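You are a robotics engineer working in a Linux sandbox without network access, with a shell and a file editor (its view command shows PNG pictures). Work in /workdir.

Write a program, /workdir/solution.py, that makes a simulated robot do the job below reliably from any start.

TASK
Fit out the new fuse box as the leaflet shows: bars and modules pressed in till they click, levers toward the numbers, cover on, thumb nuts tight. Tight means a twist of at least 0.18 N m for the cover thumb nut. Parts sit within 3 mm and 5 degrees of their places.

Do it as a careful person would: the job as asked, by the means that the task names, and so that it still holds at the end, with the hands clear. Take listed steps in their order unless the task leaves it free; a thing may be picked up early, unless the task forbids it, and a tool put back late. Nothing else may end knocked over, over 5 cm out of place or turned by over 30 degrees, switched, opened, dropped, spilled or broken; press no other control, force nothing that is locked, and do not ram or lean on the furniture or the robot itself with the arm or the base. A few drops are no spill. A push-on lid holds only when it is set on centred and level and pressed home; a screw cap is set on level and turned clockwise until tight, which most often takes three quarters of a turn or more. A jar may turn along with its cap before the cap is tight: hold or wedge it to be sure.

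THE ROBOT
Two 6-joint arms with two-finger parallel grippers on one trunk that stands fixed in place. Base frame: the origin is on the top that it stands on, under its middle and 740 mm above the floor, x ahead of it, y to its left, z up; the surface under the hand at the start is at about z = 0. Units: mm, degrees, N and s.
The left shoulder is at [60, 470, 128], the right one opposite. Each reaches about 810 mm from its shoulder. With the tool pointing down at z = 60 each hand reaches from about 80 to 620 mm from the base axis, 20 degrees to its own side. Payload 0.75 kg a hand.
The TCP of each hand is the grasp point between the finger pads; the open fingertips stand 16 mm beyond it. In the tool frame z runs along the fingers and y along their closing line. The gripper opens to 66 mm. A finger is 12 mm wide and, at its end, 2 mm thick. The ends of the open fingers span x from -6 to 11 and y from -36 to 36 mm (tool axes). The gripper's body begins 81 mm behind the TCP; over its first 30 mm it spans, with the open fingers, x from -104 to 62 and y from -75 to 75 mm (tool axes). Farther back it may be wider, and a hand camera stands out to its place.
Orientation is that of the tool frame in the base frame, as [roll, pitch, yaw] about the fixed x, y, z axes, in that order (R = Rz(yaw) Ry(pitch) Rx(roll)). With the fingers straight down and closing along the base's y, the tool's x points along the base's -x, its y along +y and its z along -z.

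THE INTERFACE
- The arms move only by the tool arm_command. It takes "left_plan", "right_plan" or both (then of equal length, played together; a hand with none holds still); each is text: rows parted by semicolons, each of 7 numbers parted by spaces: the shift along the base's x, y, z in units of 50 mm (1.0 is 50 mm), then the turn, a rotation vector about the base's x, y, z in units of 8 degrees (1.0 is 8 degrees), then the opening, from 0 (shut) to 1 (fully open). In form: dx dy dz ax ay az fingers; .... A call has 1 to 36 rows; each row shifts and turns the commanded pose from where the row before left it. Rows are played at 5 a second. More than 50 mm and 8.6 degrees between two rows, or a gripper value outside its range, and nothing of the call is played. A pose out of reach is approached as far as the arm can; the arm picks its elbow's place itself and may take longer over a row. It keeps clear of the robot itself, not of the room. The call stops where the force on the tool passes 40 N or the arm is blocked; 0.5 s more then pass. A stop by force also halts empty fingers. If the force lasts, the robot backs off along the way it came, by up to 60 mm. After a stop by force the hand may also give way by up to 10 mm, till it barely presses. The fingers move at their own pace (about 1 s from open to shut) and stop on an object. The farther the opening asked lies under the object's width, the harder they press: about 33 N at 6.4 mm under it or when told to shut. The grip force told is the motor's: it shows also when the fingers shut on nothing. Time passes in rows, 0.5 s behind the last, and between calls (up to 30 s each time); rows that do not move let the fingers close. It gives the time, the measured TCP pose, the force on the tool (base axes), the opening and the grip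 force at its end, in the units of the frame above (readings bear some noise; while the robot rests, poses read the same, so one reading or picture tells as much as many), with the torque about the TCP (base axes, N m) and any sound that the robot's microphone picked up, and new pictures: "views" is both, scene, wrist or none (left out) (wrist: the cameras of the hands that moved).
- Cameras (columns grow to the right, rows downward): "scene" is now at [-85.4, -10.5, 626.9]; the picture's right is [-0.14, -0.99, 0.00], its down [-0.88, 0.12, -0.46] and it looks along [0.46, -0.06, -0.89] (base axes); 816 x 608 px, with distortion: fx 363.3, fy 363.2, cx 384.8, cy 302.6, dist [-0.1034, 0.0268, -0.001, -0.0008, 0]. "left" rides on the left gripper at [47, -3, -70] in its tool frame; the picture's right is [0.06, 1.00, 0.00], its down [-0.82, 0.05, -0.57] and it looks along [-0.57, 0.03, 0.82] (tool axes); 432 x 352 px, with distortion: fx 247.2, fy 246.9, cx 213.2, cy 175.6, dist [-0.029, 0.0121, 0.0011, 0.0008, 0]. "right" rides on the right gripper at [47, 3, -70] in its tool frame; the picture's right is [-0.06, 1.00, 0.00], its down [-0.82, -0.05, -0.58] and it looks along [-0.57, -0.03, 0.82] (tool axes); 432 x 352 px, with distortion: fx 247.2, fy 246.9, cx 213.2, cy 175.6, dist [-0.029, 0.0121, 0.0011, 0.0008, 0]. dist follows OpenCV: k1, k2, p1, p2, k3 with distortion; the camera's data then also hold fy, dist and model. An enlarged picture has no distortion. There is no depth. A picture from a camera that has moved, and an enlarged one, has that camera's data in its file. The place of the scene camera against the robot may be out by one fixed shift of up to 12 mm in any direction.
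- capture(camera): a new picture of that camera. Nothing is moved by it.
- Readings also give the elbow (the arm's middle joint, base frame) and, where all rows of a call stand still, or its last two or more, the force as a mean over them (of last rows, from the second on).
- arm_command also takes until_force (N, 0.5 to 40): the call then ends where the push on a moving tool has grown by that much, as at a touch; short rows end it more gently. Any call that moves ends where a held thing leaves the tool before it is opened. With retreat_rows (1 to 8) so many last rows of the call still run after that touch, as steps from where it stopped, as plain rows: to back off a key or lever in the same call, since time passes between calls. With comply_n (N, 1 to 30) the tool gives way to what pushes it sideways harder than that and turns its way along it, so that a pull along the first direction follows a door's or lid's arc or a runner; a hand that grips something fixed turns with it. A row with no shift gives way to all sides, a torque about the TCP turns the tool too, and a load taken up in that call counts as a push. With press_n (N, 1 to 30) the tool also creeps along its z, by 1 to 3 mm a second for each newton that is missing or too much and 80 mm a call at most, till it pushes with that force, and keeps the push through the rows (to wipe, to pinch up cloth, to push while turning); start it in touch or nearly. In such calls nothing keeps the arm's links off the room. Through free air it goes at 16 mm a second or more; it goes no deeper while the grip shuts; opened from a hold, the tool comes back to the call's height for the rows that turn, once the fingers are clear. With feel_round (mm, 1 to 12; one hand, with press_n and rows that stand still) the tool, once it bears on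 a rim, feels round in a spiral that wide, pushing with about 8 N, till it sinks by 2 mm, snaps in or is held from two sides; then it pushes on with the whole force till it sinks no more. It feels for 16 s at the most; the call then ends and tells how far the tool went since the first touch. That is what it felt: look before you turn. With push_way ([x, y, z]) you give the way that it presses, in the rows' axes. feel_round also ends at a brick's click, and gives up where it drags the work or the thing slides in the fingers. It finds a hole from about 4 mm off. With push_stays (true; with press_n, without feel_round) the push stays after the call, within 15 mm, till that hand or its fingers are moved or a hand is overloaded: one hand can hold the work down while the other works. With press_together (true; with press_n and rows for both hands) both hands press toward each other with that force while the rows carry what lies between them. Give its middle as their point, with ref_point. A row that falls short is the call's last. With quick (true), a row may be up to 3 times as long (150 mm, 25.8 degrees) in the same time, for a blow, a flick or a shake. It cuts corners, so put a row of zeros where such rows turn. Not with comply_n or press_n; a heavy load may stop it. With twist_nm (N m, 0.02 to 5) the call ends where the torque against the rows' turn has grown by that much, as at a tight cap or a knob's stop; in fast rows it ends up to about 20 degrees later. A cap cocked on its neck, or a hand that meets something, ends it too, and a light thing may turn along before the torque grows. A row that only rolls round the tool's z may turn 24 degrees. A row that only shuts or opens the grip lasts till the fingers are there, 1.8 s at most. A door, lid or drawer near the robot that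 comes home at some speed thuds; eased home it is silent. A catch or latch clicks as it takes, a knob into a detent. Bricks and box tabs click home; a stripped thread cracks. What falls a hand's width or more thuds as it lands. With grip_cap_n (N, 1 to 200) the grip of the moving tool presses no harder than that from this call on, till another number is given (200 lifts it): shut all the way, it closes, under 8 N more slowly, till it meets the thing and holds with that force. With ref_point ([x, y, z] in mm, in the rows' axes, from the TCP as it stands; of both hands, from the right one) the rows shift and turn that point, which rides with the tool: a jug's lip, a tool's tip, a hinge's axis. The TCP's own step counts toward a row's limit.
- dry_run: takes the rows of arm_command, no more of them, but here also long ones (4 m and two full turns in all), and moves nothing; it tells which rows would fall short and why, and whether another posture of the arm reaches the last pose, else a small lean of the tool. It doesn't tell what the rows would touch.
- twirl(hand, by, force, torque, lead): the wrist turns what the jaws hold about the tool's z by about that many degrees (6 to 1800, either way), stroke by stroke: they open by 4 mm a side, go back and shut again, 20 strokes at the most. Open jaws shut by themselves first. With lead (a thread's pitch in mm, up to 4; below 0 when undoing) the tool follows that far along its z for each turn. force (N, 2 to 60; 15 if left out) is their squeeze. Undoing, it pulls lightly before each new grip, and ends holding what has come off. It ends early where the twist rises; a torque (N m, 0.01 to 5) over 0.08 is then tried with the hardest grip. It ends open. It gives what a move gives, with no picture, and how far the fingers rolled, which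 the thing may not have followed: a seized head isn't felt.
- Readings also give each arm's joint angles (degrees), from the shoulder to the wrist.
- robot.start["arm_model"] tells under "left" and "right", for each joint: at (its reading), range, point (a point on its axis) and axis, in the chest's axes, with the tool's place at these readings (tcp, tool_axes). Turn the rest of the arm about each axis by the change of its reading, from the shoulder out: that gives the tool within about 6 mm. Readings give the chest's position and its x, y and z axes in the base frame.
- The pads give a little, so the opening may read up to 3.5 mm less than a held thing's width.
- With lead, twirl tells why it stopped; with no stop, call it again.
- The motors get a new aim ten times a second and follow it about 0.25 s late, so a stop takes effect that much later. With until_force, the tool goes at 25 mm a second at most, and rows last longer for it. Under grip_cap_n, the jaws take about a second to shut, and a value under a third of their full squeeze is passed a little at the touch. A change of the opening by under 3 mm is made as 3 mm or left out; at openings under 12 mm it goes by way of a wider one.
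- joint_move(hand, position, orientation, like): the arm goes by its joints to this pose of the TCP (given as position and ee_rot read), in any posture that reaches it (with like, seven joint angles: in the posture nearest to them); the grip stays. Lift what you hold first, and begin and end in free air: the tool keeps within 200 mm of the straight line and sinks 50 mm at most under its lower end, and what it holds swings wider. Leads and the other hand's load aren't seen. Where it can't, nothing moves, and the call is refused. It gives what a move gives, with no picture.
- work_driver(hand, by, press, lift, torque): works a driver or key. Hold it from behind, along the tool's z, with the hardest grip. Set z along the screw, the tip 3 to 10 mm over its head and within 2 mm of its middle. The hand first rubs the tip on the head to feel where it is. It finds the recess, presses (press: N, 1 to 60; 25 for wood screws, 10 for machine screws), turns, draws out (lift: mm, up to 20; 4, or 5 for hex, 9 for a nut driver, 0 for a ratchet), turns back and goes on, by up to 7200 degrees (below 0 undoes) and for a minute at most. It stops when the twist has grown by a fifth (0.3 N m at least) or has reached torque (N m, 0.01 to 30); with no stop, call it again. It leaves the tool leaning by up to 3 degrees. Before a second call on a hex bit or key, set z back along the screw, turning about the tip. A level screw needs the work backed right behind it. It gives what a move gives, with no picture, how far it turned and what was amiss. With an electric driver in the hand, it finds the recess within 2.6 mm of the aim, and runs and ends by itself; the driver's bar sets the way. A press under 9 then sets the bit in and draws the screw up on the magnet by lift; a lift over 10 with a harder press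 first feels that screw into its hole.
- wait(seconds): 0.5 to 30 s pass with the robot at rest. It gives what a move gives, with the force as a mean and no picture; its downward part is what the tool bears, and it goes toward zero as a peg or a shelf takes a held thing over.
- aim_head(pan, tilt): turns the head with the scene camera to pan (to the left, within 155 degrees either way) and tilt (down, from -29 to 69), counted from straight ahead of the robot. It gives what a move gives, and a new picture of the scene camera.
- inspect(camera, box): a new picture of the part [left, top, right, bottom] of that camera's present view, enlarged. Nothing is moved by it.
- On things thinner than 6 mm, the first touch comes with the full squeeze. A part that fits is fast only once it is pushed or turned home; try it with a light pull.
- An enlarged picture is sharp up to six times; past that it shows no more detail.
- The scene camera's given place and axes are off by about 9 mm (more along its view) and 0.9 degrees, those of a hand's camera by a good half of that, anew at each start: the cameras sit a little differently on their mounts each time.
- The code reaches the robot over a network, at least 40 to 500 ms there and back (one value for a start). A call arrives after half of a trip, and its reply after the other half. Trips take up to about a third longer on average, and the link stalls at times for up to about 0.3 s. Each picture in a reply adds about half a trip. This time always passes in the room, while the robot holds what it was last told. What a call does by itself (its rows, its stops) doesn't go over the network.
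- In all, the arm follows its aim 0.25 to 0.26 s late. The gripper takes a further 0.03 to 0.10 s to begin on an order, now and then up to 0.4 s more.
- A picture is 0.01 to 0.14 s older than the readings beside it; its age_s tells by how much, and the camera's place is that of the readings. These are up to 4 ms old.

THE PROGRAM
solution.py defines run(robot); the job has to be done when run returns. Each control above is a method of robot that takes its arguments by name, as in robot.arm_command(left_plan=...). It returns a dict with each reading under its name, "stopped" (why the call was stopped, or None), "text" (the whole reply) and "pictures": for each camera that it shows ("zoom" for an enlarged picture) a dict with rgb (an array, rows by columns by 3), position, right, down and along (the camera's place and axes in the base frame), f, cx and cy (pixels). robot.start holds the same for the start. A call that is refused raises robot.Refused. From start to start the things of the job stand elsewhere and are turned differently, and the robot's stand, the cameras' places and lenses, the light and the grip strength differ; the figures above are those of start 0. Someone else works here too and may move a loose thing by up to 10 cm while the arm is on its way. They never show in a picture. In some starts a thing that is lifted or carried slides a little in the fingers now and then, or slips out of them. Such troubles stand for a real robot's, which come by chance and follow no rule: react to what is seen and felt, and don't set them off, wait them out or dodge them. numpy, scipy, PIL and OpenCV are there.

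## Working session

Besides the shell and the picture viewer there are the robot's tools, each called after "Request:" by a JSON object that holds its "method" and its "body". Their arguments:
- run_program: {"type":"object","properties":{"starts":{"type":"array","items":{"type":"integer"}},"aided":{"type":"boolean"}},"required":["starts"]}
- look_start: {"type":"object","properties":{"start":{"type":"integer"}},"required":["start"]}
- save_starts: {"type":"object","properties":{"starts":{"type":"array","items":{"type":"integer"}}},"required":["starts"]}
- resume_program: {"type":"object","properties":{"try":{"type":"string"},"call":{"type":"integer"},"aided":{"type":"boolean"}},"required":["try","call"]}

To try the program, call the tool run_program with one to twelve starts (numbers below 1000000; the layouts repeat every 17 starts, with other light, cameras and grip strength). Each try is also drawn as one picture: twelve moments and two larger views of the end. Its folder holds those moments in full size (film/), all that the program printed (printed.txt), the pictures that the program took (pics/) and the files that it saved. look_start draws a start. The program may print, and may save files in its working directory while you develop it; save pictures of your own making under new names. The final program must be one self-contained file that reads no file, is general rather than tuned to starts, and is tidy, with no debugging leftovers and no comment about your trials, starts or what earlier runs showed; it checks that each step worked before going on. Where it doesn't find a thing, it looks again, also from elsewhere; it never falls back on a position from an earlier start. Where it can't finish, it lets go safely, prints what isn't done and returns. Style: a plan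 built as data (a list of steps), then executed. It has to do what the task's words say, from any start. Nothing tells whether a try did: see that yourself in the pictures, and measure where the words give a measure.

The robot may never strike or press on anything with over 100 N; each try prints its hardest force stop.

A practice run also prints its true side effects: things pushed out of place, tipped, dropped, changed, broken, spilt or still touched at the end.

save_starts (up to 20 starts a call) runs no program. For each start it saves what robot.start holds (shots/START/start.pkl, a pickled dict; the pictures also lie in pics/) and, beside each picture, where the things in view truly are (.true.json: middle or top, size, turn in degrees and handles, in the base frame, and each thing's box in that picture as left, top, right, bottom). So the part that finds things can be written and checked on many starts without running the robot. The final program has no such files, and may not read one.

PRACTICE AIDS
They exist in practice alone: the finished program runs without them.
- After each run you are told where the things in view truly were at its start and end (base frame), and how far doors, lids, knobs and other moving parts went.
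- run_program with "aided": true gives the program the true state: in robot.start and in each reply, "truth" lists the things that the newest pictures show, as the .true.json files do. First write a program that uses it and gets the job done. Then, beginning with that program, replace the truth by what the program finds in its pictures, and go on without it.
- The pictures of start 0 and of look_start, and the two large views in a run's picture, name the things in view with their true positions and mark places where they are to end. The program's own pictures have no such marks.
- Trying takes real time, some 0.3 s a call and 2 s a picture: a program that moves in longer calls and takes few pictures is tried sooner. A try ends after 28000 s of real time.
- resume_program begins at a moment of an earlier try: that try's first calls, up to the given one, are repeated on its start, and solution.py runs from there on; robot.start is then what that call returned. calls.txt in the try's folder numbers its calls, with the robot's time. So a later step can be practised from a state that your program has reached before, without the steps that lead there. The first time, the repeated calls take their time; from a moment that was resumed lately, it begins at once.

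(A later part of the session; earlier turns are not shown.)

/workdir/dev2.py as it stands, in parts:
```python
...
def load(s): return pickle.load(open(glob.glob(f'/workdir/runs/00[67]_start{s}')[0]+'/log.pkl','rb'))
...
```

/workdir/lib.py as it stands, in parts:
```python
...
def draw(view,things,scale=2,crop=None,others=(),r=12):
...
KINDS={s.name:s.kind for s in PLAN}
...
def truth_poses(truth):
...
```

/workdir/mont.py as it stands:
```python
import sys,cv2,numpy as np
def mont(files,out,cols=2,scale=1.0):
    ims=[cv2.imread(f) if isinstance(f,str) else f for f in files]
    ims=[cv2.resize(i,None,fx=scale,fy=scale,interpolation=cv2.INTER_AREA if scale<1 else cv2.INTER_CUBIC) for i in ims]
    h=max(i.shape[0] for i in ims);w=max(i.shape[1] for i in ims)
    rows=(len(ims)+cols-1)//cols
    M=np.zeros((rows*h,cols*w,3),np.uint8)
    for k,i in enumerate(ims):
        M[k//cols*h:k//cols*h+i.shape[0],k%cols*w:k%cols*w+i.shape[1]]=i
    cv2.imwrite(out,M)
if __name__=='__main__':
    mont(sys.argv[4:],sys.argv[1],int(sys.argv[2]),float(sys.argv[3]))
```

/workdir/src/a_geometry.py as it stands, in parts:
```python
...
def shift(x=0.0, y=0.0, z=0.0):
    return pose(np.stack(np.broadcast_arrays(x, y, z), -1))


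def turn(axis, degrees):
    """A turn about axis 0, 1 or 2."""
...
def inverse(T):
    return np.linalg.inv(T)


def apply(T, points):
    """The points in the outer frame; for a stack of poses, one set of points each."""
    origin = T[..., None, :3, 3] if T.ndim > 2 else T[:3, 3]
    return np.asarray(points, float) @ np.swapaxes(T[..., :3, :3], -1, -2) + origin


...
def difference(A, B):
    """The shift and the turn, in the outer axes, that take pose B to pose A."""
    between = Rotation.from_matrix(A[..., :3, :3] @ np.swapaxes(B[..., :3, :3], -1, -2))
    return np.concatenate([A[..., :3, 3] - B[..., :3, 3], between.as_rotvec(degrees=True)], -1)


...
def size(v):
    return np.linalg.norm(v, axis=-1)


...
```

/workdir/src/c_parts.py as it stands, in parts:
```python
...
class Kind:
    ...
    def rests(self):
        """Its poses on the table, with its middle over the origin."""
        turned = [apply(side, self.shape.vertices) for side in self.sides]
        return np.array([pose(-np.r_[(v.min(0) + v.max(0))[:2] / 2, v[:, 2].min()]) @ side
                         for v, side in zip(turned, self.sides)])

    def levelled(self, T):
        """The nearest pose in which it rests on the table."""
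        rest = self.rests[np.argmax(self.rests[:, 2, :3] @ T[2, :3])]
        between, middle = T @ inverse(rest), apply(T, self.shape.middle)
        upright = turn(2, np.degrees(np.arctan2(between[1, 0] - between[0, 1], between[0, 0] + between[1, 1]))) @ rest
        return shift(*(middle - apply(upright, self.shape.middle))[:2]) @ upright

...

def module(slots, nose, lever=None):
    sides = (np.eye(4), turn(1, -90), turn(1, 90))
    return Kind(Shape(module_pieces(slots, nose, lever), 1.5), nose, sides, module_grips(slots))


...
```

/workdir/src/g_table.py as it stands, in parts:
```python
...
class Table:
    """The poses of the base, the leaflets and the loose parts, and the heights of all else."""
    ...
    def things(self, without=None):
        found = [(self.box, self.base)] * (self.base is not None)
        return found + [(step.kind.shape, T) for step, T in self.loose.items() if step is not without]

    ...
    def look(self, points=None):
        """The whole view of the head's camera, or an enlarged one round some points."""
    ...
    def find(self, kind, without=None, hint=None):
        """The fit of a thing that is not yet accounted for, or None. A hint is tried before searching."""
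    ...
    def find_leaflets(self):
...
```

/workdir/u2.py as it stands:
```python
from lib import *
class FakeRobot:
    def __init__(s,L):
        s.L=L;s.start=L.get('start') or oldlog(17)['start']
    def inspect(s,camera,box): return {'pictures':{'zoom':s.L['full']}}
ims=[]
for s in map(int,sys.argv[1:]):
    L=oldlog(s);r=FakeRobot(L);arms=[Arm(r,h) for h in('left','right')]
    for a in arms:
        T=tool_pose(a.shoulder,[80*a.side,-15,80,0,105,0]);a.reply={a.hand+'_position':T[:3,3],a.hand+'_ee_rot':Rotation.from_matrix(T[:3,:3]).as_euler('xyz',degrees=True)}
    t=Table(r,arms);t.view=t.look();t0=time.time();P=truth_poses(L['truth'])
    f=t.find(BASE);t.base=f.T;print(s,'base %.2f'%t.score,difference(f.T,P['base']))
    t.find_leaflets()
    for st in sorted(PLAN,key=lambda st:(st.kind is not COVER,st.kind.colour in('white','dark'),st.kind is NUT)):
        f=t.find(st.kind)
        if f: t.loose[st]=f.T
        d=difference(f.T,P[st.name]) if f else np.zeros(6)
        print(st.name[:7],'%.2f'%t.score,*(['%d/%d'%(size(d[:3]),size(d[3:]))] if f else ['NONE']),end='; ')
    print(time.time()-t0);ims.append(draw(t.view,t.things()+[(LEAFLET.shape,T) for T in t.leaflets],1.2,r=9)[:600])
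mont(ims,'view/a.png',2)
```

View /workdir/view/a.png

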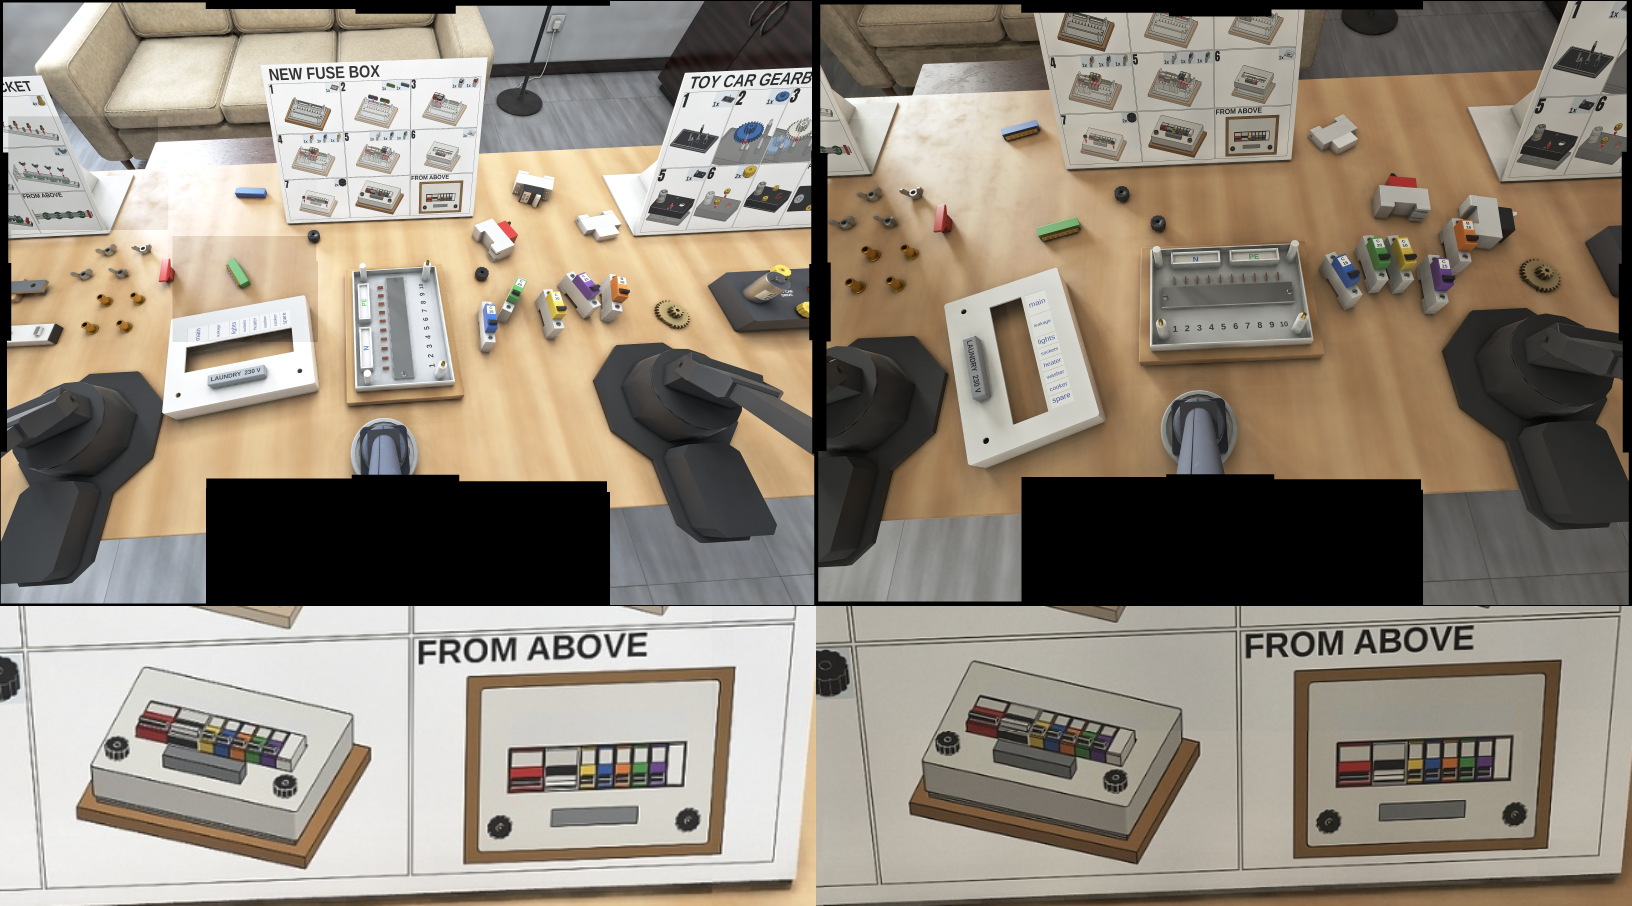

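```bash
cd /workdir && sed -i 's/^PARKED = .*/PARKED = np.array([45.0, -35.0, 113.0, 0.0, 35.0, 0.0])/' src/g_table.py && sed -i '/print(\[a.joints/s/.*/    print([a.joints.round().tolist() for a in arms])/' solution.py
```

```text
(no output)
```

Request:
{"method": "run_program", "body": {"starts": [34,36,38,40,41,42,48,50], "aided": true}}

```text
start 34: the program ran to its end; ended at 21 s after 25 calls; force stops 0; side effects: none; picture: runs/013_start34/film.png
truly, at the start (base frame, mm): fuse box base middle [234.0, -80.0, 42.0], turned -91.0 degrees; fuse box cover middle [150.0, 215.0, 31.0], turned -86.0 degrees; neutral terminal bar middle [395.0, -48.0, 7.0], turned 124.0 degrees; earth terminal bar middle [473.0, 334.0, 7.0], turned 86.0 degrees; main switch middle [304.0, -294.0, 18.0], turned 148.0 degrees; earth leakage switch middle [391.0, -489.0, 18.0], turned 101.0 degrees; circuit breaker middle [97.0, -312.0, 37.0], turned -114.0 degrees; circuit breaker middle [200.0, -252.0, 37.0], turned -87.0 degrees; circuit breaker middle [236.0, -506.0, 37.0], turned -88.0 degrees; circuit breaker middle [197.0, -334.0, 37.0], turned -69.0 degrees; circuit breaker middle [297.0, -389.0, 37.0], turned -91.0 degrees; blank module middle [450.0, -374.0, 9.0], turned 148.0 degrees; cover thumb nut middle [350.0, 102.0, 9.0], turned 132.0 degrees; cover thumb nut middle [393.0, -138.0, 9.0], turned 147.0 degrees; fuse box leaflet middle [539.0, -55.0, 133.0], turned -90.0 degrees; line cleat middle [320.0, 375.0, 13.0], turned -84.0 degrees
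truly, at the end (base frame, mm): fuse box base middle [234.0, -80.0, 42.0], turned -91.0 degrees; fuse box cover middle [150.0, 215.0, 31.0], turned -86.0 degrees; neutral terminal bar middle [395.0, -48.0, 7.0], turned 124.0 degrees; earth terminal bar middle [473.0, 334.0, 7.0], turned 86.0 degrees; main switch middle [304.0, -294.0, 18.0], turned 148.0 degrees; earth leakage switch middle [391.0, -489.0, 18.0], turned 101.0 degrees; circuit breaker middle [97.0, -312.0, 37.0], turned -114.0 degrees; circuit breaker middle [200.0, -252.0, 37.0], turned -87.0 degrees; circuit breaker middle [236.0, -506.0, 37.0], turned -88.0 degrees; circuit breaker middle [197.0, -334.0, 37.0], turned -69.0 degrees; circuit breaker middle [297.0, -389.0, 37.0], turned -91.0 degrees; blank module middle [450.0, -374.0, 9.0], turned 148.0 degrees; cover thumb nut middle [350.0, 102.0, 9.0], turned 132.0 degrees; cover thumb nut middle [393.0, -138.0, 9.0], turned 147.0 degrees; gearbox leaflet middle [459.0, -825.0, 133.0], turned -90.0 degrees; gearbox cover middle [180.0, -801.0, 53.0], turned -90.0 degrees
[[43.0, -36.0, 115.0, 3.0, 34.0, -58.0], [-43.0, -35.0, 114.0, -2.0, 35.0, 52.0]]

start 36: the program ran to its end; ended at 20 s after 25 calls; force stops 0; side effects: none; picture: runs/013_start36/film.png
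truly, at the start (base frame, mm): fuse box base middle [246.0, -49.0, 42.0], turned -83.0 degrees; fuse box cover middle [236.0, 257.0, 31.0], turned 37.0 degrees; neutral terminal bar middle [472.0, 241.0, 7.0], turned -132.0 degrees; earth terminal bar middle [496.0, 314.0, 7.0], turned -5.0 degrees; main switch middle [455.0, -331.0, 18.0], turned -174.0 degrees; earth leakage switch middle [167.0, -260.0, 18.0], turned -3.0 degrees; circuit breaker middle [318.0, -323.0, 37.0], turned -113.0 degrees; circuit breaker middle [305.0, -234.0, 37.0], turned -96.0 degrees; circuit breaker middle [261.0, -467.0, 37.0], turned -75.0 degrees; circuit breaker middle [265.0, -275.0, 37.0], turned -90.0 degrees; circuit breaker middle [222.0, -405.0, 37.0], turned -79.0 degrees; blank module middle [380.0, -451.0, 9.0], turned 31.0 degrees; cover thumb nut middle [431.0, 91.0, 9.0], turned -120.0 degrees; cover thumb nut middle [395.0, 13.0, 9.0], turned 178.0 degrees; fuse box leaflet middle [578.0, -19.0, 133.0], turned -90.0 degrees; line cleat middle [370.0, 425.0, 13.0], turned -84.0 degrees
truly, at the end (base frame, mm): fuse box base middle [246.0, -49.0, 42.0], turned -83.0 degrees; fuse box cover middle [236.0, 257.0, 31.0], turned 37.0 degrees; neutral terminal bar middle [472.0, 241.0, 7.0], turned -132.0 degrees; earth terminal bar middle [496.0, 314.0, 7.0], turned -5.0 degrees; main switch middle [455.0, -331.0, 18.0], turned -174.0 degrees; earth leakage switch middle [167.0, -260.0, 18.0], turned -3.0 degrees; circuit breaker middle [318.0, -323.0, 37.0], turned -113.0 degrees; circuit breaker middle [305.0, -234.0, 37.0], turned -96.0 degrees; circuit breaker middle [261.0, -467.0, 37.0], turned -75.0 degrees; circuit breaker middle [265.0, -275.0, 37.0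], turned -90.0 degrees; circuit breaker middle [222.0, -405.0, 37.0], turned -79.0 degrees; blank module middle [380.0, -451.0, 9.0], turned 31.0 degrees; cover thumb nut middle [431.0, 91.0, 9.0], turned -120.0 degrees; cover thumb nut middle [395.0, 13.0, 9.0], turned 178.0 degrees; gearbox thumb nut middle [270.0, -752.0, 53.0], turned -90.0 degrees; gearbox cover middle [230.0, -751.0, 53.0], turned -90.0 degrees
[[43.0, -36.0, 115.0, 3.0, 34.0, -57.0], [-43.0, -36.0, 114.0, -2.0, 35.0, 53.0]]

start 38: the program ran to its end; ended at 13 s after 25 calls; force stops 0; side effects: none; picture: runs/013_start38/film.png
truly, at the start (base frame, mm): fuse box base middle [253.0, -214.0, 42.0], turned -86.0 degrees; fuse box cover middle [215.0, 108.0, 31.0], turned -99.0 degrees; neutral terminal bar middle [522.0, 136.0, 7.0], turned 110.0 degrees; earth terminal bar middle [402.0, 98.0, 7.0], turned 84.0 degrees; main switch middle [361.0, -425.0, 37.0], turned -93.0 degrees; earth leakage switch middle [404.0, -602.0, 18.0], turned 88.0 degrees; circuit breaker middle [367.0, -520.0, 37.0], turned -80.0 degrees; circuit breaker middle [216.0, -399.0, 37.0], turned -101.0 degrees; circuit breaker middle [275.0, -634.0, 37.0], turned -105.0 degrees; circuit breaker middle [266.0, -511.0, 37.0], turned -80.0 degrees; circuit breaker middle [163.0, -568.0, 37.0], turned -57.0 degrees; blank module middle [474.0, -482.0, 9.0], turned -16.0 degrees; cover thumb nut middle [390.0, 16.0, 9.0], turned 57.0 degrees; cover thumb nut middle [415.0, -124.0, 9.0], turned -88.0 degrees; wing nut middle [380.0, 400.0, 11.0], turned -78.0 degrees; wing nut middle [440.0, 370.0, 11.0], turned -70.0 degrees
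truly, at the end (base frame, mm): fuse box base middle [253.0, -214.0, 42.0], turned -86.0 degrees; fuse box cover middle [215.0, 108.0, 31.0], turned -99.0 degrees; neutral terminal bar middle [522.0, 136.0, 7.0], turned 110.0 degrees; earth terminal bar middle [402.0, 98.0, 7.0], turned 84.0 degrees; main switch middle [361.0, -425.0, 37.0], turned -93.0 degrees; earth leakage switch middle [404.0, -602.0, 18.0], turned 88.0 degrees; circuit breaker middle [367.0, -520.0, 37.0], turned -80.0 degrees; circuit breaker middle [216.0, -399.0, 37.0], turned -101.0 degrees; circuit breaker middle [275.0, -634.0, 37.0], turned -105.0 degrees; circuit breaker middle [266.0, -511.0, 37.0], turned -80.0 degrees; circuit breaker middle [163.0, -568.0, 37.0], turned -57.0 degrees; blank module middle [474.0, -482.0, 9.0], turned -16.0 degrees; cover thumb nut middle [390.0, 16.0, 9.0], turned 57.0 degrees; cover thumb nut middle [415.0, -124.0, 9.0], turned -88.0 degrees; keeper bar middle [350.0, 600.0, 18.0], turned -90.0 degrees; pulley bracket arm middle [245.0, 601.0, 31.0], turned -90.0 degrees
[[44.0, -35.0, 114.0, 1.0, 34.0, -2.0], [-44.0, -35.0, 113.0, -2.0, 35.0, -4.0]]

start 40: the program ran to its end; ended at 21 s after 25 calls; force stops 0; side effects: none; picture: runs/013_start40/film.png
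truly, at the start (base frame, mm): fuse box base middle [231.0, -258.0, 42.0], turned 94.0 degrees; fuse box cover middle [180.0, 66.0, 31.0], turned -179.0 degrees; neutral terminal bar middle [367.0, -31.0, 7.0], turned -8.0 degrees; earth terminal bar middle [375.0, 88.0, 7.0], turned 144.0 degrees; main switch middle [401.0, -629.0, 18.0], turned -1.0 degrees; earth leakage switch middle [386.0, -514.0, 18.0], turned -167.0 degrees; circuit breaker middle [267.0, -520.0, 37.0], turned -89.0 degrees; circuit breaker middle [239.0, -437.0, 37.0], turned -92.0 degrees; circuit breaker middle [154.0, -647.0, 37.0], turned -79.0 degrees; circuit breaker middle [281.0, -476.0, 37.0], turned -90.0 degrees; circuit breaker middle [208.0, -553.0, 37.0], turned -90.0 degrees; blank module middle [257.0, -634.0, 9.0], turned 70.0 degrees; cover thumb nut middle [135.0, -67.0, 9.0], turned 24.0 degrees; cover thumb nut middle [392.0, -410.0, 9.0], turned -122.0 degrees; wing nut middle [380.0, 400.0, 11.0], turned -78.0 degrees; wing nut middle [440.0, 370.0, 11.0], turned -70.0 degrees
truly, at the end (base frame, mm): fuse box base middle [231.0, -258.0, 42.0], turned 94.0 degrees; fuse box cover middle [180.0, 66.0, 31.0], turned -179.0 degrees; neutral terminal bar middle [367.0, -31.0, 7.0], turned -8.0 degrees; earth terminal bar middle [375.0, 88.0, 7.0], turned 144.0 degrees; main switch middle [401.0, -629.0, 18.0], turned -1.0 degrees; earth leakage switch middle [386.0, -514.0, 18.0], turned -167.0 degrees; circuit breaker middle [267.0, -520.0, 37.0], turned -89.0 degrees; circuit breaker middle [239.0, -437.0, 37.0], turned -92.0 degrees; circuit breaker middle [154.0, -647.0, 37.0], turned -79.0 degrees; circuit breaker middle [281.0, -476.0, 37.0], turned -90.0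 degrees; circuit breaker middle [208.0, -553.0, 37.0], turned -90.0 degrees; blank module middle [257.0, -634.0, 9.0], turned 70.0 degrees; cover thumb nut middle [135.0, -67.0, 9.0], turned 24.0 degrees; cover thumb nut middle [392.0, -410.0, 9.0], turned -122.0 degrees; stripped gear middle [220.0, -760.0, 10.0], turned -90.0 degrees; gearbox cover middle [230.0, -951.0, 53.0], turned -90.0 degrees
[[44.0, -35.0, 114.0, 2.0, 34.0, -2.0], [-43.0, -36.0, 114.0, -3.0, 35.0, 29.0]]

start 41: the program ran to its end; ended at 11 s after 25 calls; force stops 0; side effects: none; picture: runs/013_start41/film.png
truly, at the start (base frame, mm): fuse box base middle [246.0, -38.0, 42.0], turned -90.0 degrees; fuse box cover middle [221.0, 256.0, 31.0], turned -87.0 degrees; neutral terminal bar middle [488.0, 399.0, 7.0], turned 120.0 degrees; earth terminal bar middle [420.0, 346.0, 12.0], turned -66.0 degrees; main switch middle [379.0, -253.0, 18.0], turned 38.0 degrees; earth leakage switch middle [483.0, -460.0, 18.0], turned -68.0 degrees; circuit breaker middle [261.0, -332.0, 37.0], turned -99.0 degrees; circuit breaker middle [237.0, -221.0, 37.0], turned -62.0 degrees; circuit breaker middle [230.0, -433.0, 37.0], turned -100.0 degrees; circuit breaker middle [257.0, -288.0, 37.0], turned -89.0 degrees; circuit breaker middle [142.0, -320.0, 37.0], turned -66.0 degrees; blank module middle [403.0, -14.0, 9.0], turned -7.0 degrees; cover thumb nut middle [382.0, 112.0, 9.0], turned 120.0 degrees; cover thumb nut middle [367.0, 206.0, 9.0], turned -164.0 degrees; fuse box leaflet middle [589.0, -5.0, 133.0], turned -90.0 degrees; line cleat middle [370.0, 425.0, 13.0], turned -84.0 degrees
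truly, at the end (base frame, mm): fuse box base middle [246.0, -38.0, 42.0], turned -90.0 degrees; fuse box cover middle [221.0, 256.0, 31.0], turned -87.0 degrees; neutral terminal bar middle [488.0, 399.0, 7.0], turned 120.0 degrees; earth terminal bar middle [420.0, 346.0, 12.0], turned -66.0 degrees; main switch middle [379.0, -253.0, 18.0], turned 38.0 degrees; earth leakage switch middle [483.0, -460.0, 18.0], turned -68.0 degrees; circuit breaker middle [261.0, -332.0, 37.0], turned -99.0 degrees; circuit breaker middle [237.0, -221.0, 37.0], turned -62.0 degrees; circuit breaker middle [230.0, -433.0, 37.0], turned -100.0 degrees; circuit breaker middle [257.0, -288.0, 37.0], turned -89.0 degrees; circuit breaker middle [142.0, -320.0, 37.0], turned -66.0 degrees; blank module middle [403.0, -14.0, 9.0], turned -7.0 degrees; cover thumb nut middle [382.0, 112.0, 9.0], turned 120.0 degrees; cover thumb nut middle [367.0, 206.0, 9.0], turned -164.0 degrees; gearbox thumb nut middle [270.0, -752.0, 53.0], turned -90.0 degrees; gearbox cover middle [230.0, -751.0, 53.0], turned -90.0 degrees
[[44.0, -36.0, 115.0, 2.0, 34.0, -56.0], [-44.0, -36.0, 115.0, -2.0, 35.0, 51.0]]

start 42: the program ran to its end; ended at 24 s after 25 calls; force stops 0; side effects: none; picture: runs/013_start42/film.png
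truly, at the start (base frame, mm): fuse box base middle [239.0, 56.0, 42.0], turned -89.0 degrees; fuse box cover middle [271.0, 342.0, 31.0], turned -91.0 degrees; neutral terminal bar middle [407.0, 288.0, 7.0], turned -113.0 degrees; earth terminal bar middle [425.0, 411.0, 7.0], turned 10.0 degrees; main switch middle [356.0, -336.0, 18.0], turned -166.0 degrees; earth leakage switch middle [436.0, -43.0, 18.0], turned 14.0 degrees; circuit breaker middle [272.0, -224.0, 37.0], turned -99.0 degrees; circuit breaker middle [329.0, -137.0, 37.0], turned -84.0 degrees; circuit breaker middle [154.0, -248.0, 37.0], turned -98.0 degrees; circuit breaker middle [331.0, -178.0, 37.0], turned -89.0 degrees; circuit breaker middle [155.0, -174.0, 37.0], turned -59.0 degrees; blank module middle [441.0, -146.0, 9.0], turned 66.0 degrees; cover thumb nut middle [447.0, -279.0, 9.0], turned -17.0 degrees; cover thumb nut middle [382.0, 114.0, 9.0], turned 21.0 degrees; fuse box leaflet middle [589.0, 95.0, 133.0], turned -90.0 degrees; stripped gear middle [220.0, -460.0, 10.0], turned -90.0 degrees
truly, at the end (base frame, mm): fuse box base middle [239.0, 56.0, 42.0], turned -89.0 degrees; fuse box cover middle [271.0, 342.0, 31.0], turned -91.0 degrees; neutral terminal bar middle [407.0, 288.0, 7.0], turned -113.0 degrees; earth terminal bar middle [425.0, 411.0, 7.0], turned 10.0 degrees; main switch middle [356.0, -336.0, 18.0], turned -166.0 degrees; earth leakage switch middle [436.0, -43.0, 18.0], turned 14.0 degrees; circuit breaker middle [272.0, -224.0, 37.0], turned -99.0 degrees; circuit breaker middle [329.0, -137.0, 37.0], turned -84.0 degrees; circuit breaker middle [154.0, -248.0, 37.0], turned -98.0 degrees; circuit breaker middle [331.0, -178.0, 37.0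], turned -89.0 degrees; circuit breaker middle [155.0, -174.0, 37.0], turned -59.0 degrees; blank module middle [441.0, -146.0, 9.0], turned 66.0 degrees; cover thumb nut middle [447.0, -279.0, 9.0], turned -17.0 degrees; cover thumb nut middle [382.0, 114.0, 9.0], turned 21.0 degrees; gearbox thumb nut middle [270.0, -652.0, 53.0], turned -90.0 degrees; gearbox cover middle [230.0, -651.0, 53.0], turned -90.0 degrees
[[43.0, -36.0, 115.0, 4.0, 34.0, -58.0], [-44.0, -36.0, 114.0, -2.0, 35.0, 53.0]]

start 48: the program ran to its end; ended at 12 s after 25 calls; force stops 0; side effects: none; picture: runs/013_start48/film.png
truly, at the start (base frame, mm): fuse box base middle [263.0, -30.0, 42.0], turned -88.0 degrees; fuse box cover middle [225.0, 258.0, 31.0], turned -84.0 degrees; neutral terminal bar middle [399.0, 320.0, 7.0], turned 138.0 degrees; earth terminal bar middle [405.0, 167.0, 7.0], turned 98.0 degrees; main switch middle [515.0, -284.0, 18.0], turned 0.0 degrees; earth leakage switch middle [399.0, -468.0, 18.0], turned 1.0 degrees; circuit breaker middle [164.0, -336.0, 37.0], turned -74.0 degrees; circuit breaker middle [214.0, -209.0, 37.0], turned -69.0 degrees; circuit breaker middle [244.0, -435.0, 37.0], turned -68.0 degrees; circuit breaker middle [289.0, -325.0, 37.0], turned -108.0 degrees; circuit breaker middle [266.0, -375.0, 37.0], turned -90.0 degrees; blank module middle [422.0, -308.0, 9.0], turned -175.0 degrees; cover thumb nut middle [439.0, 4.0, 9.0], turned 30.0 degrees; cover thumb nut middle [365.0, 246.0, 9.0], turned 90.0 degrees; fuse box leaflet middle [589.0, -5.0, 133.0], turned -90.0 degrees; stripped gear middle [220.0, -560.0, 10.0], turned -90.0 degrees
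truly, at the end (base frame, mm): fuse box base middle [263.0, -30.0, 42.0], turned -88.0 degrees; fuse box cover middle [225.0, 258.0, 31.0], turned -84.0 degrees; neutral terminal bar middle [399.0, 320.0, 7.0], turned 138.0 degrees; earth terminal bar middle [405.0, 167.0, 7.0], turned 98.0 degrees; main switch middle [515.0, -284.0, 18.0], turned 0.0 degrees; earth leakage switch middle [399.0, -468.0, 18.0], turned 1.0 degrees; circuit breaker middle [164.0, -336.0, 37.0], turned -74.0 degrees; circuit breaker middle [214.0, -209.0, 37.0], turned -69.0 degrees; circuit breaker middle [244.0, -435.0, 37.0], turned -68.0 degrees; circuit breaker middle [289.0, -325.0, 37.0], turned -108.0 degrees; circuit breaker middle [266.0, -375.0, 37.0], turned -90.0 degrees; blank module middle [422.0, -308.0, 9.0], turned -175.0 degrees; cover thumb nut middle [439.0, 4.0, 9.0], turned 30.0 degrees; cover thumb nut middle [365.0, 246.0, 9.0], turned 90.0 degrees; gearbox thumb nut middle [270.0, -752.0, 53.0], turned -90.0 degrees; gearbox cover middle [230.0, -751.0, 53.0], turned -90.0 degrees
[[43.0, -36.0, 115.0, 3.0, 35.0, -57.0], [-43.0, -35.0, 114.0, -4.0, 35.0, 42.0]]

start 50: the program ran to its end; ended at 11 s after 25 calls; force stops 0; side effects: none; picture: runs/013_start50/film.png
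truly, at the start (base frame, mm): fuse box base middle [286.0, -107.0, 42.0], turned -89.0 degrees; fuse box cover middle [256.0, 198.0, 31.0], turned -117.0 degrees; neutral terminal bar middle [453.0, 271.0, 7.0], turned -29.0 degrees; earth terminal bar middle [431.0, 192.0, 7.0], turned -112.0 degrees; main switch middle [354.0, -551.0, 18.0], turned -109.0 degrees; earth leakage switch middle [546.0, -467.0, 18.0], turned 18.0 degrees; circuit breaker middle [233.0, -371.0, 37.0], turned -87.0 degrees; circuit breaker middle [193.0, -286.0, 37.0], turned -86.0 degrees; circuit breaker middle [218.0, -486.0, 37.0], turned -93.0 degrees; circuit breaker middle [317.0, -317.0, 37.0], turned -82.0 degrees; circuit breaker middle [214.0, -436.0, 37.0], turned -100.0 degrees; blank module middle [351.0, -413.0, 9.0], turned 13.0 degrees; cover thumb nut middle [436.0, 32.0, 9.0], turned -167.0 degrees; cover thumb nut middle [419.0, -328.0, 9.0], turned 142.0 degrees; stripped gear middle [220.0, -610.0, 10.0], turned -90.0 degrees; fuse box leaflet middle [571.0, -63.0, 133.0], turned -90.0 degrees
truly, at the end (base frame, mm): fuse box base middle [286.0, -107.0, 42.0], turned -89.0 degrees; fuse box cover middle [256.0, 198.0, 31.0], turned -117.0 degrees; neutral terminal bar middle [453.0, 271.0, 7.0], turned -29.0 degrees; earth terminal bar middle [431.0, 192.0, 7.0], turned -112.0 degrees; main switch middle [354.0, -551.0, 18.0], turned -109.0 degrees; earth leakage switch middle [546.0, -467.0, 18.0], turned 18.0 degrees; circuit breaker middle [233.0, -371.0, 37.0], turned -87.0 degrees; circuit breaker middle [193.0, -286.0, 37.0], turned -86.0 degrees; circuit breaker middle [218.0, -486.0, 37.0], turned -93.0 degrees; circuit breaker middle [317.0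, -317.0, 37.0], turned -82.0 degrees; circuit breaker middle [214.0, -436.0, 37.0], turned -100.0 degrees; blank module middle [351.0, -413.0, 9.0], turned 13.0 degrees; cover thumb nut middle [436.0, 32.0, 9.0], turned -167.0 degrees; cover thumb nut middle [419.0, -328.0, 9.0], turned 142.0 degrees; gearbox thumb nut middle [270.0, -802.0, 53.0], turned -90.0 degrees; gearbox cover middle [230.0, -801.0, 53.0], turned -90.0 degrees
[[44.0, -36.0, 115.0, 1.0, 34.0, -66.0], [-44.0, -35.0, 114.0, -2.0, 34.0, 2.0]]
```

```bash
cd /workdir && cat >> lib.py <<'EOF'
class FakeRobot:
    def __init__(s,n):
        d=glob.glob(f'/workdir/runs/01[23]_start{n}')[0];s.S=pickle.load(open(d+'/survey.pkl','rb'));s.start=s.S['start'];s.big=cv2.imread(d+'/big.jpg')[:,:,::-1];s.n=0
        s.arms=[Arm(s,h) for h in('left','right')]
        for a in s.arms: a.reply=s.S['reply']
        s.truth=truth_poses(s.start['truth'])
    def inspect(s,camera,box):
        s.n+=1
        if box[2]-box[0]>800: return {'pictures':{'zoom':s.S['full']}}
        c=s.start['pictures']['scene'];Kb=s.S['Kb'];l,t,r,b=box
        p=cv2.undistortPoints(np.array([[[l,t],[r,t],[l,b],[r,b]]],float),np.array([[c['f'],0,c['cx']],[0,c['f'],c['cy']],[0,0,1]]),c['dist'],P=Kb)[:,0] if 0 else cv2.undistortPoints(np.array([[l,t],[r,t],[l,b],[r,b]],float)[:,None],np.array([[c['f'],0,c['cx']],[0,c['f'],c['cy']],[0,0,1]]),c['dist'],P=Kb)[:,0]
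        lo,hi=p.min(0),p.max(0);k=816/(hi-lo)[0]
        im=cv2.warpAffine(s.big,np.array([[k,0,-lo[0]*k],[0,k,-lo[1]*k]]),(816,606))
        return {'pictures':{'zoom':dict(s.S['full'],rgb=im,f=Kb[0,0]*k,cx=(Kb[0,2]-lo[0])*k,cy=(Kb[1,2]-lo[1])*k)}}
SURV=[34,36,38,40,41,42,44,47,48,50]
EOF
cat > u2.py <<'EOF'
from lib import *
ims=[]
for s in map(int,sys.argv[1:]):
    r=FakeRobot(s);t=Table(r,r.arms);t.view=t.look();t0=time.time();P=r.truth
    f=t.find(BASE);print(s,'base %.2f'%t.score,difference(f.T,P['base']))
    t.correction=inverse(t.view.T)@P['base']@inverse(f.T)@t.view.T;t.base=P['base'];t.view=t.look()
    t.find_leaflets()
    for st in sorted(PLAN,key=lambda st:(st.kind is not COVER,st.kind.colour in('white','dark'),st.kind is NUT)):
        f=t.find(st.kind)
        if f: t.loose[st]=f.T
        if f:
            D=[difference(f.T@turn(2,y),P[n]) for y in st.kind.symmetries for n in P if KINDS[n] is st.kind];d=min(D,key=size)
        print(st.name[:7],'%.2f'%t.score,*(['%d/%d'%(size(d[:3]),size(d[3:]))] if f else ['NONE']),end='; ')
    print('%.1fs'%(time.time()-t0),r.n);ims.append(draw(t.view,t.things()+[(LEAFLET.shape,T) for T in t.leaflets],1,r=8)[:440])
mont(ims,'view/a.png',2)
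EOF
python3 u2.py 34 36 38 40 41 42
```

```text
Traceback (most recent call last):
  File "/workdir/u2.py", line 5, in <module>
    f=t.find(BASE);print(s,'base %.2f'%t.score,difference(f.T,P['base']))
  File "/workdir/src/g_table.py", line 94, in find
    score, fit = max([(score, fit), *map(tried, kind.lookalikes(fit.T))], key=lambda entry: entry[0])
                                                ~~~~~~~~~~~~~~~^^^^^^^
  File "/workdir/src/c_parts.py", line 149, in lookalikes
    turned = [T @ shift(*self.shape.middle) @ turn(2, 180) @ shift(*-self.shape.middle)] * (own > 0 and len(self.rests) > 2)
             ~~~~~~~~~~~~~~~~~~~~~~~~~~~~~~~~~~~~~~~~~~~~~~~~~~~~~~~~~~~~~~~~~~~~~~~~~~~~^~~~~~~~~~~~~~~~~~~~~~~~~~~~~~~~~~~
TypeError: can't multiply sequence by non-int of type 'numpy.bool'
```

```bash
cd /workdir && python3 - <<'EOF'
p='src/c_parts.py';s=open(p).read()
a=s.index('    def levelled(self');b=s.index('def module(slots')
s=s[:a]+'''    def rest_of(self, T):
        return self.rests[np.argmax(self.rests[:, 2, :3] @ T[2, :3])]

    def levelled(self, T):
        """The nearest pose in which it rests on the table."""
        between, middle = T @ inverse(self.rest_of(T)), apply(T, self.shape.middle)
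        level = turn(2, np.degrees(np.arctan2(between[1, 0] - between[0, 1], between[0, 0] + between[1, 1]))) @ self.rest_of(T)
        return shift(*(middle - apply(level, self.shape.middle))[:2]) @ level

    def lookalikes(self, T):
        """The ways in which it could rest in the same place and direction."""
        return [T @ inverse(self.rest_of(T)) @ turn(2, yaw) @ rest for rest in self.rests for yaw in (0, 180)]


'''+s[b:]
open(p,'w').write(s)
EOF
python3 u2.py 34 36 38 40 41 42
```

```text
34 base 0.42 [ -1.95 -12.1    7.1   -0.38   0.2    0.13]
leaf [0.65, 0.55, 0.23, 0.43, 0.37, 0.25, 0.22, 0.16]
leaf [0.07, 0.04, 0.5, 0.11, 0.5]
leaf [0.25]
cover 0.67 1/0; neutral 0.61 3/1; earth b 0.56 3/0; main sw 0.42 3/1; yellow  0.36 2/0; blue br 0.44 1/0; orange  0.43 3/1; green b 0.44 2/1; purple  0.45 3/0; earth l 0.09 NONE; blank m 0.17 NONE; first t 0.12 NONE; second  0.12 NONE; 25.0s 48
36 base 0.48 [-8.91  0.64 -5.91 -0.47  0.71  0.01]
leaf [0.25, 0.46, 0.49, 0.5, 0.42, 0.26, 0.36, 0.42]
leaf [0.29, 0.24, 0.27, 0.47, 0.35]
leaf [0.26, 0.26, 0.23, 0.18]
cover 0.71 2/0; neutral 0.48 2/0; earth b 0.37 4/1; main sw 0.50 2/2; yellow  0.37 2/0; blue br 0.14 NONE; orange  0.45 3/1; green b 0.44 2/0; purple  0.44 3/1; earth l 0.44 3/1; blank m 0.40 403/100; first t 0.56 3/3; second  0.27 809/8; 22.2s 54
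38 base 0.43 [-15.26  -2.86  -2.17   0.26   1.27   0.02]
leaf [0.32, 0.48, 0.49, 0.3, 0.16, 0.57, 0.21, 0.29]
leaf [0.48, 0.41, 0.49, 0.22, 0.21, 0.29, 0.18, 0.2]
leaf [0.19, 0.16, 0.16]
cover 0.70 2/0; neutral 0.67 3/1; earth b 0.60 3/1; main sw 0.42 1/0; yellow  0.38 2/1; blue br 0.47 1/0; orange  0.27 234/119; green b 0.44 2/1; purple  0.00 NONE; earth l 0.21 421/177; blank m 0.34 223/119; first t 0.51 4/11; second  0.49 6/12; 21.3s 48
40 base 0.26 [10.8  -2.46  5.12 -2.47  0.53 -0.18]
leaf [0.49, 0.23, 0.23, 0.32, 0.4, 0.39, 0.17, 0.2]
leaf [0.2, 0.63, 0.15, 0.14, 0.12]
leaf [0.18, 0.15, 0.12, 0.13, 0.2]
cover 0.35 18/1; neutral 0.26 13/1; earth b 0.41 16/4; main sw 0.42 8/2; yellow  0.33 4/0; blue br 0.45 9/2; orange  0.17 NONE; green b 0.45 8/2; purple  0.49 5/2; earth l 0.50 9/2; blank m 0.15 NONE; first t 0.54 11/13; second  0.41 16/5; 22.3s 53
41 base 0.22 [-15.51   8.98  -0.65   0.69   2.94   0.51]
leaf [0.39, 0.28, 0.34, 0.25, 0.36, 0.48, 0.11, 0.15]
leaf [0.1, 0.15, 0.45, 0.19, 0.14, 0.17]
leaf []
cover 0.34 6/0; neutral 0.54 14/2; earth b 0.32 9/1; main sw 0.48 16/2; yellow  0.37 13/2; blue br 0.34 325/88; orange  0.43 16/2; green b 0.32 8/1; purple  0.29 10/1; earth l 0.25 328/101; blank m 0.35 182/121; first t 0.54 6/8; second  0.51 8/13; 22.4s 47
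42 base 0.30 [-3.32 12.96 -6.35  0.12  1.3  -0.24]
leaf [0.44, 0.32, 0.28, 0.58, 0.32, 0.24, 0.46, 0.22]
leaf [0.47, 0.21, 0.45, 0.23, 0.19, 0.2]
leaf [0.2, 0.25, 0.29]
cover 0.65 9/1; neutral 0.48 2/1; earth b 0.36 3/0; main sw 0.50 0/2; yellow  0.39 4/1; blue br 0.41 1/1; orange  0.38 5/0; green b 0.46 2/1; purple  0.40 7/1; earth l 0.44 3/2; blank m 0.37 314/93; first t 0.63 0/7; second  0.61 3/9; 22.6s 52
```

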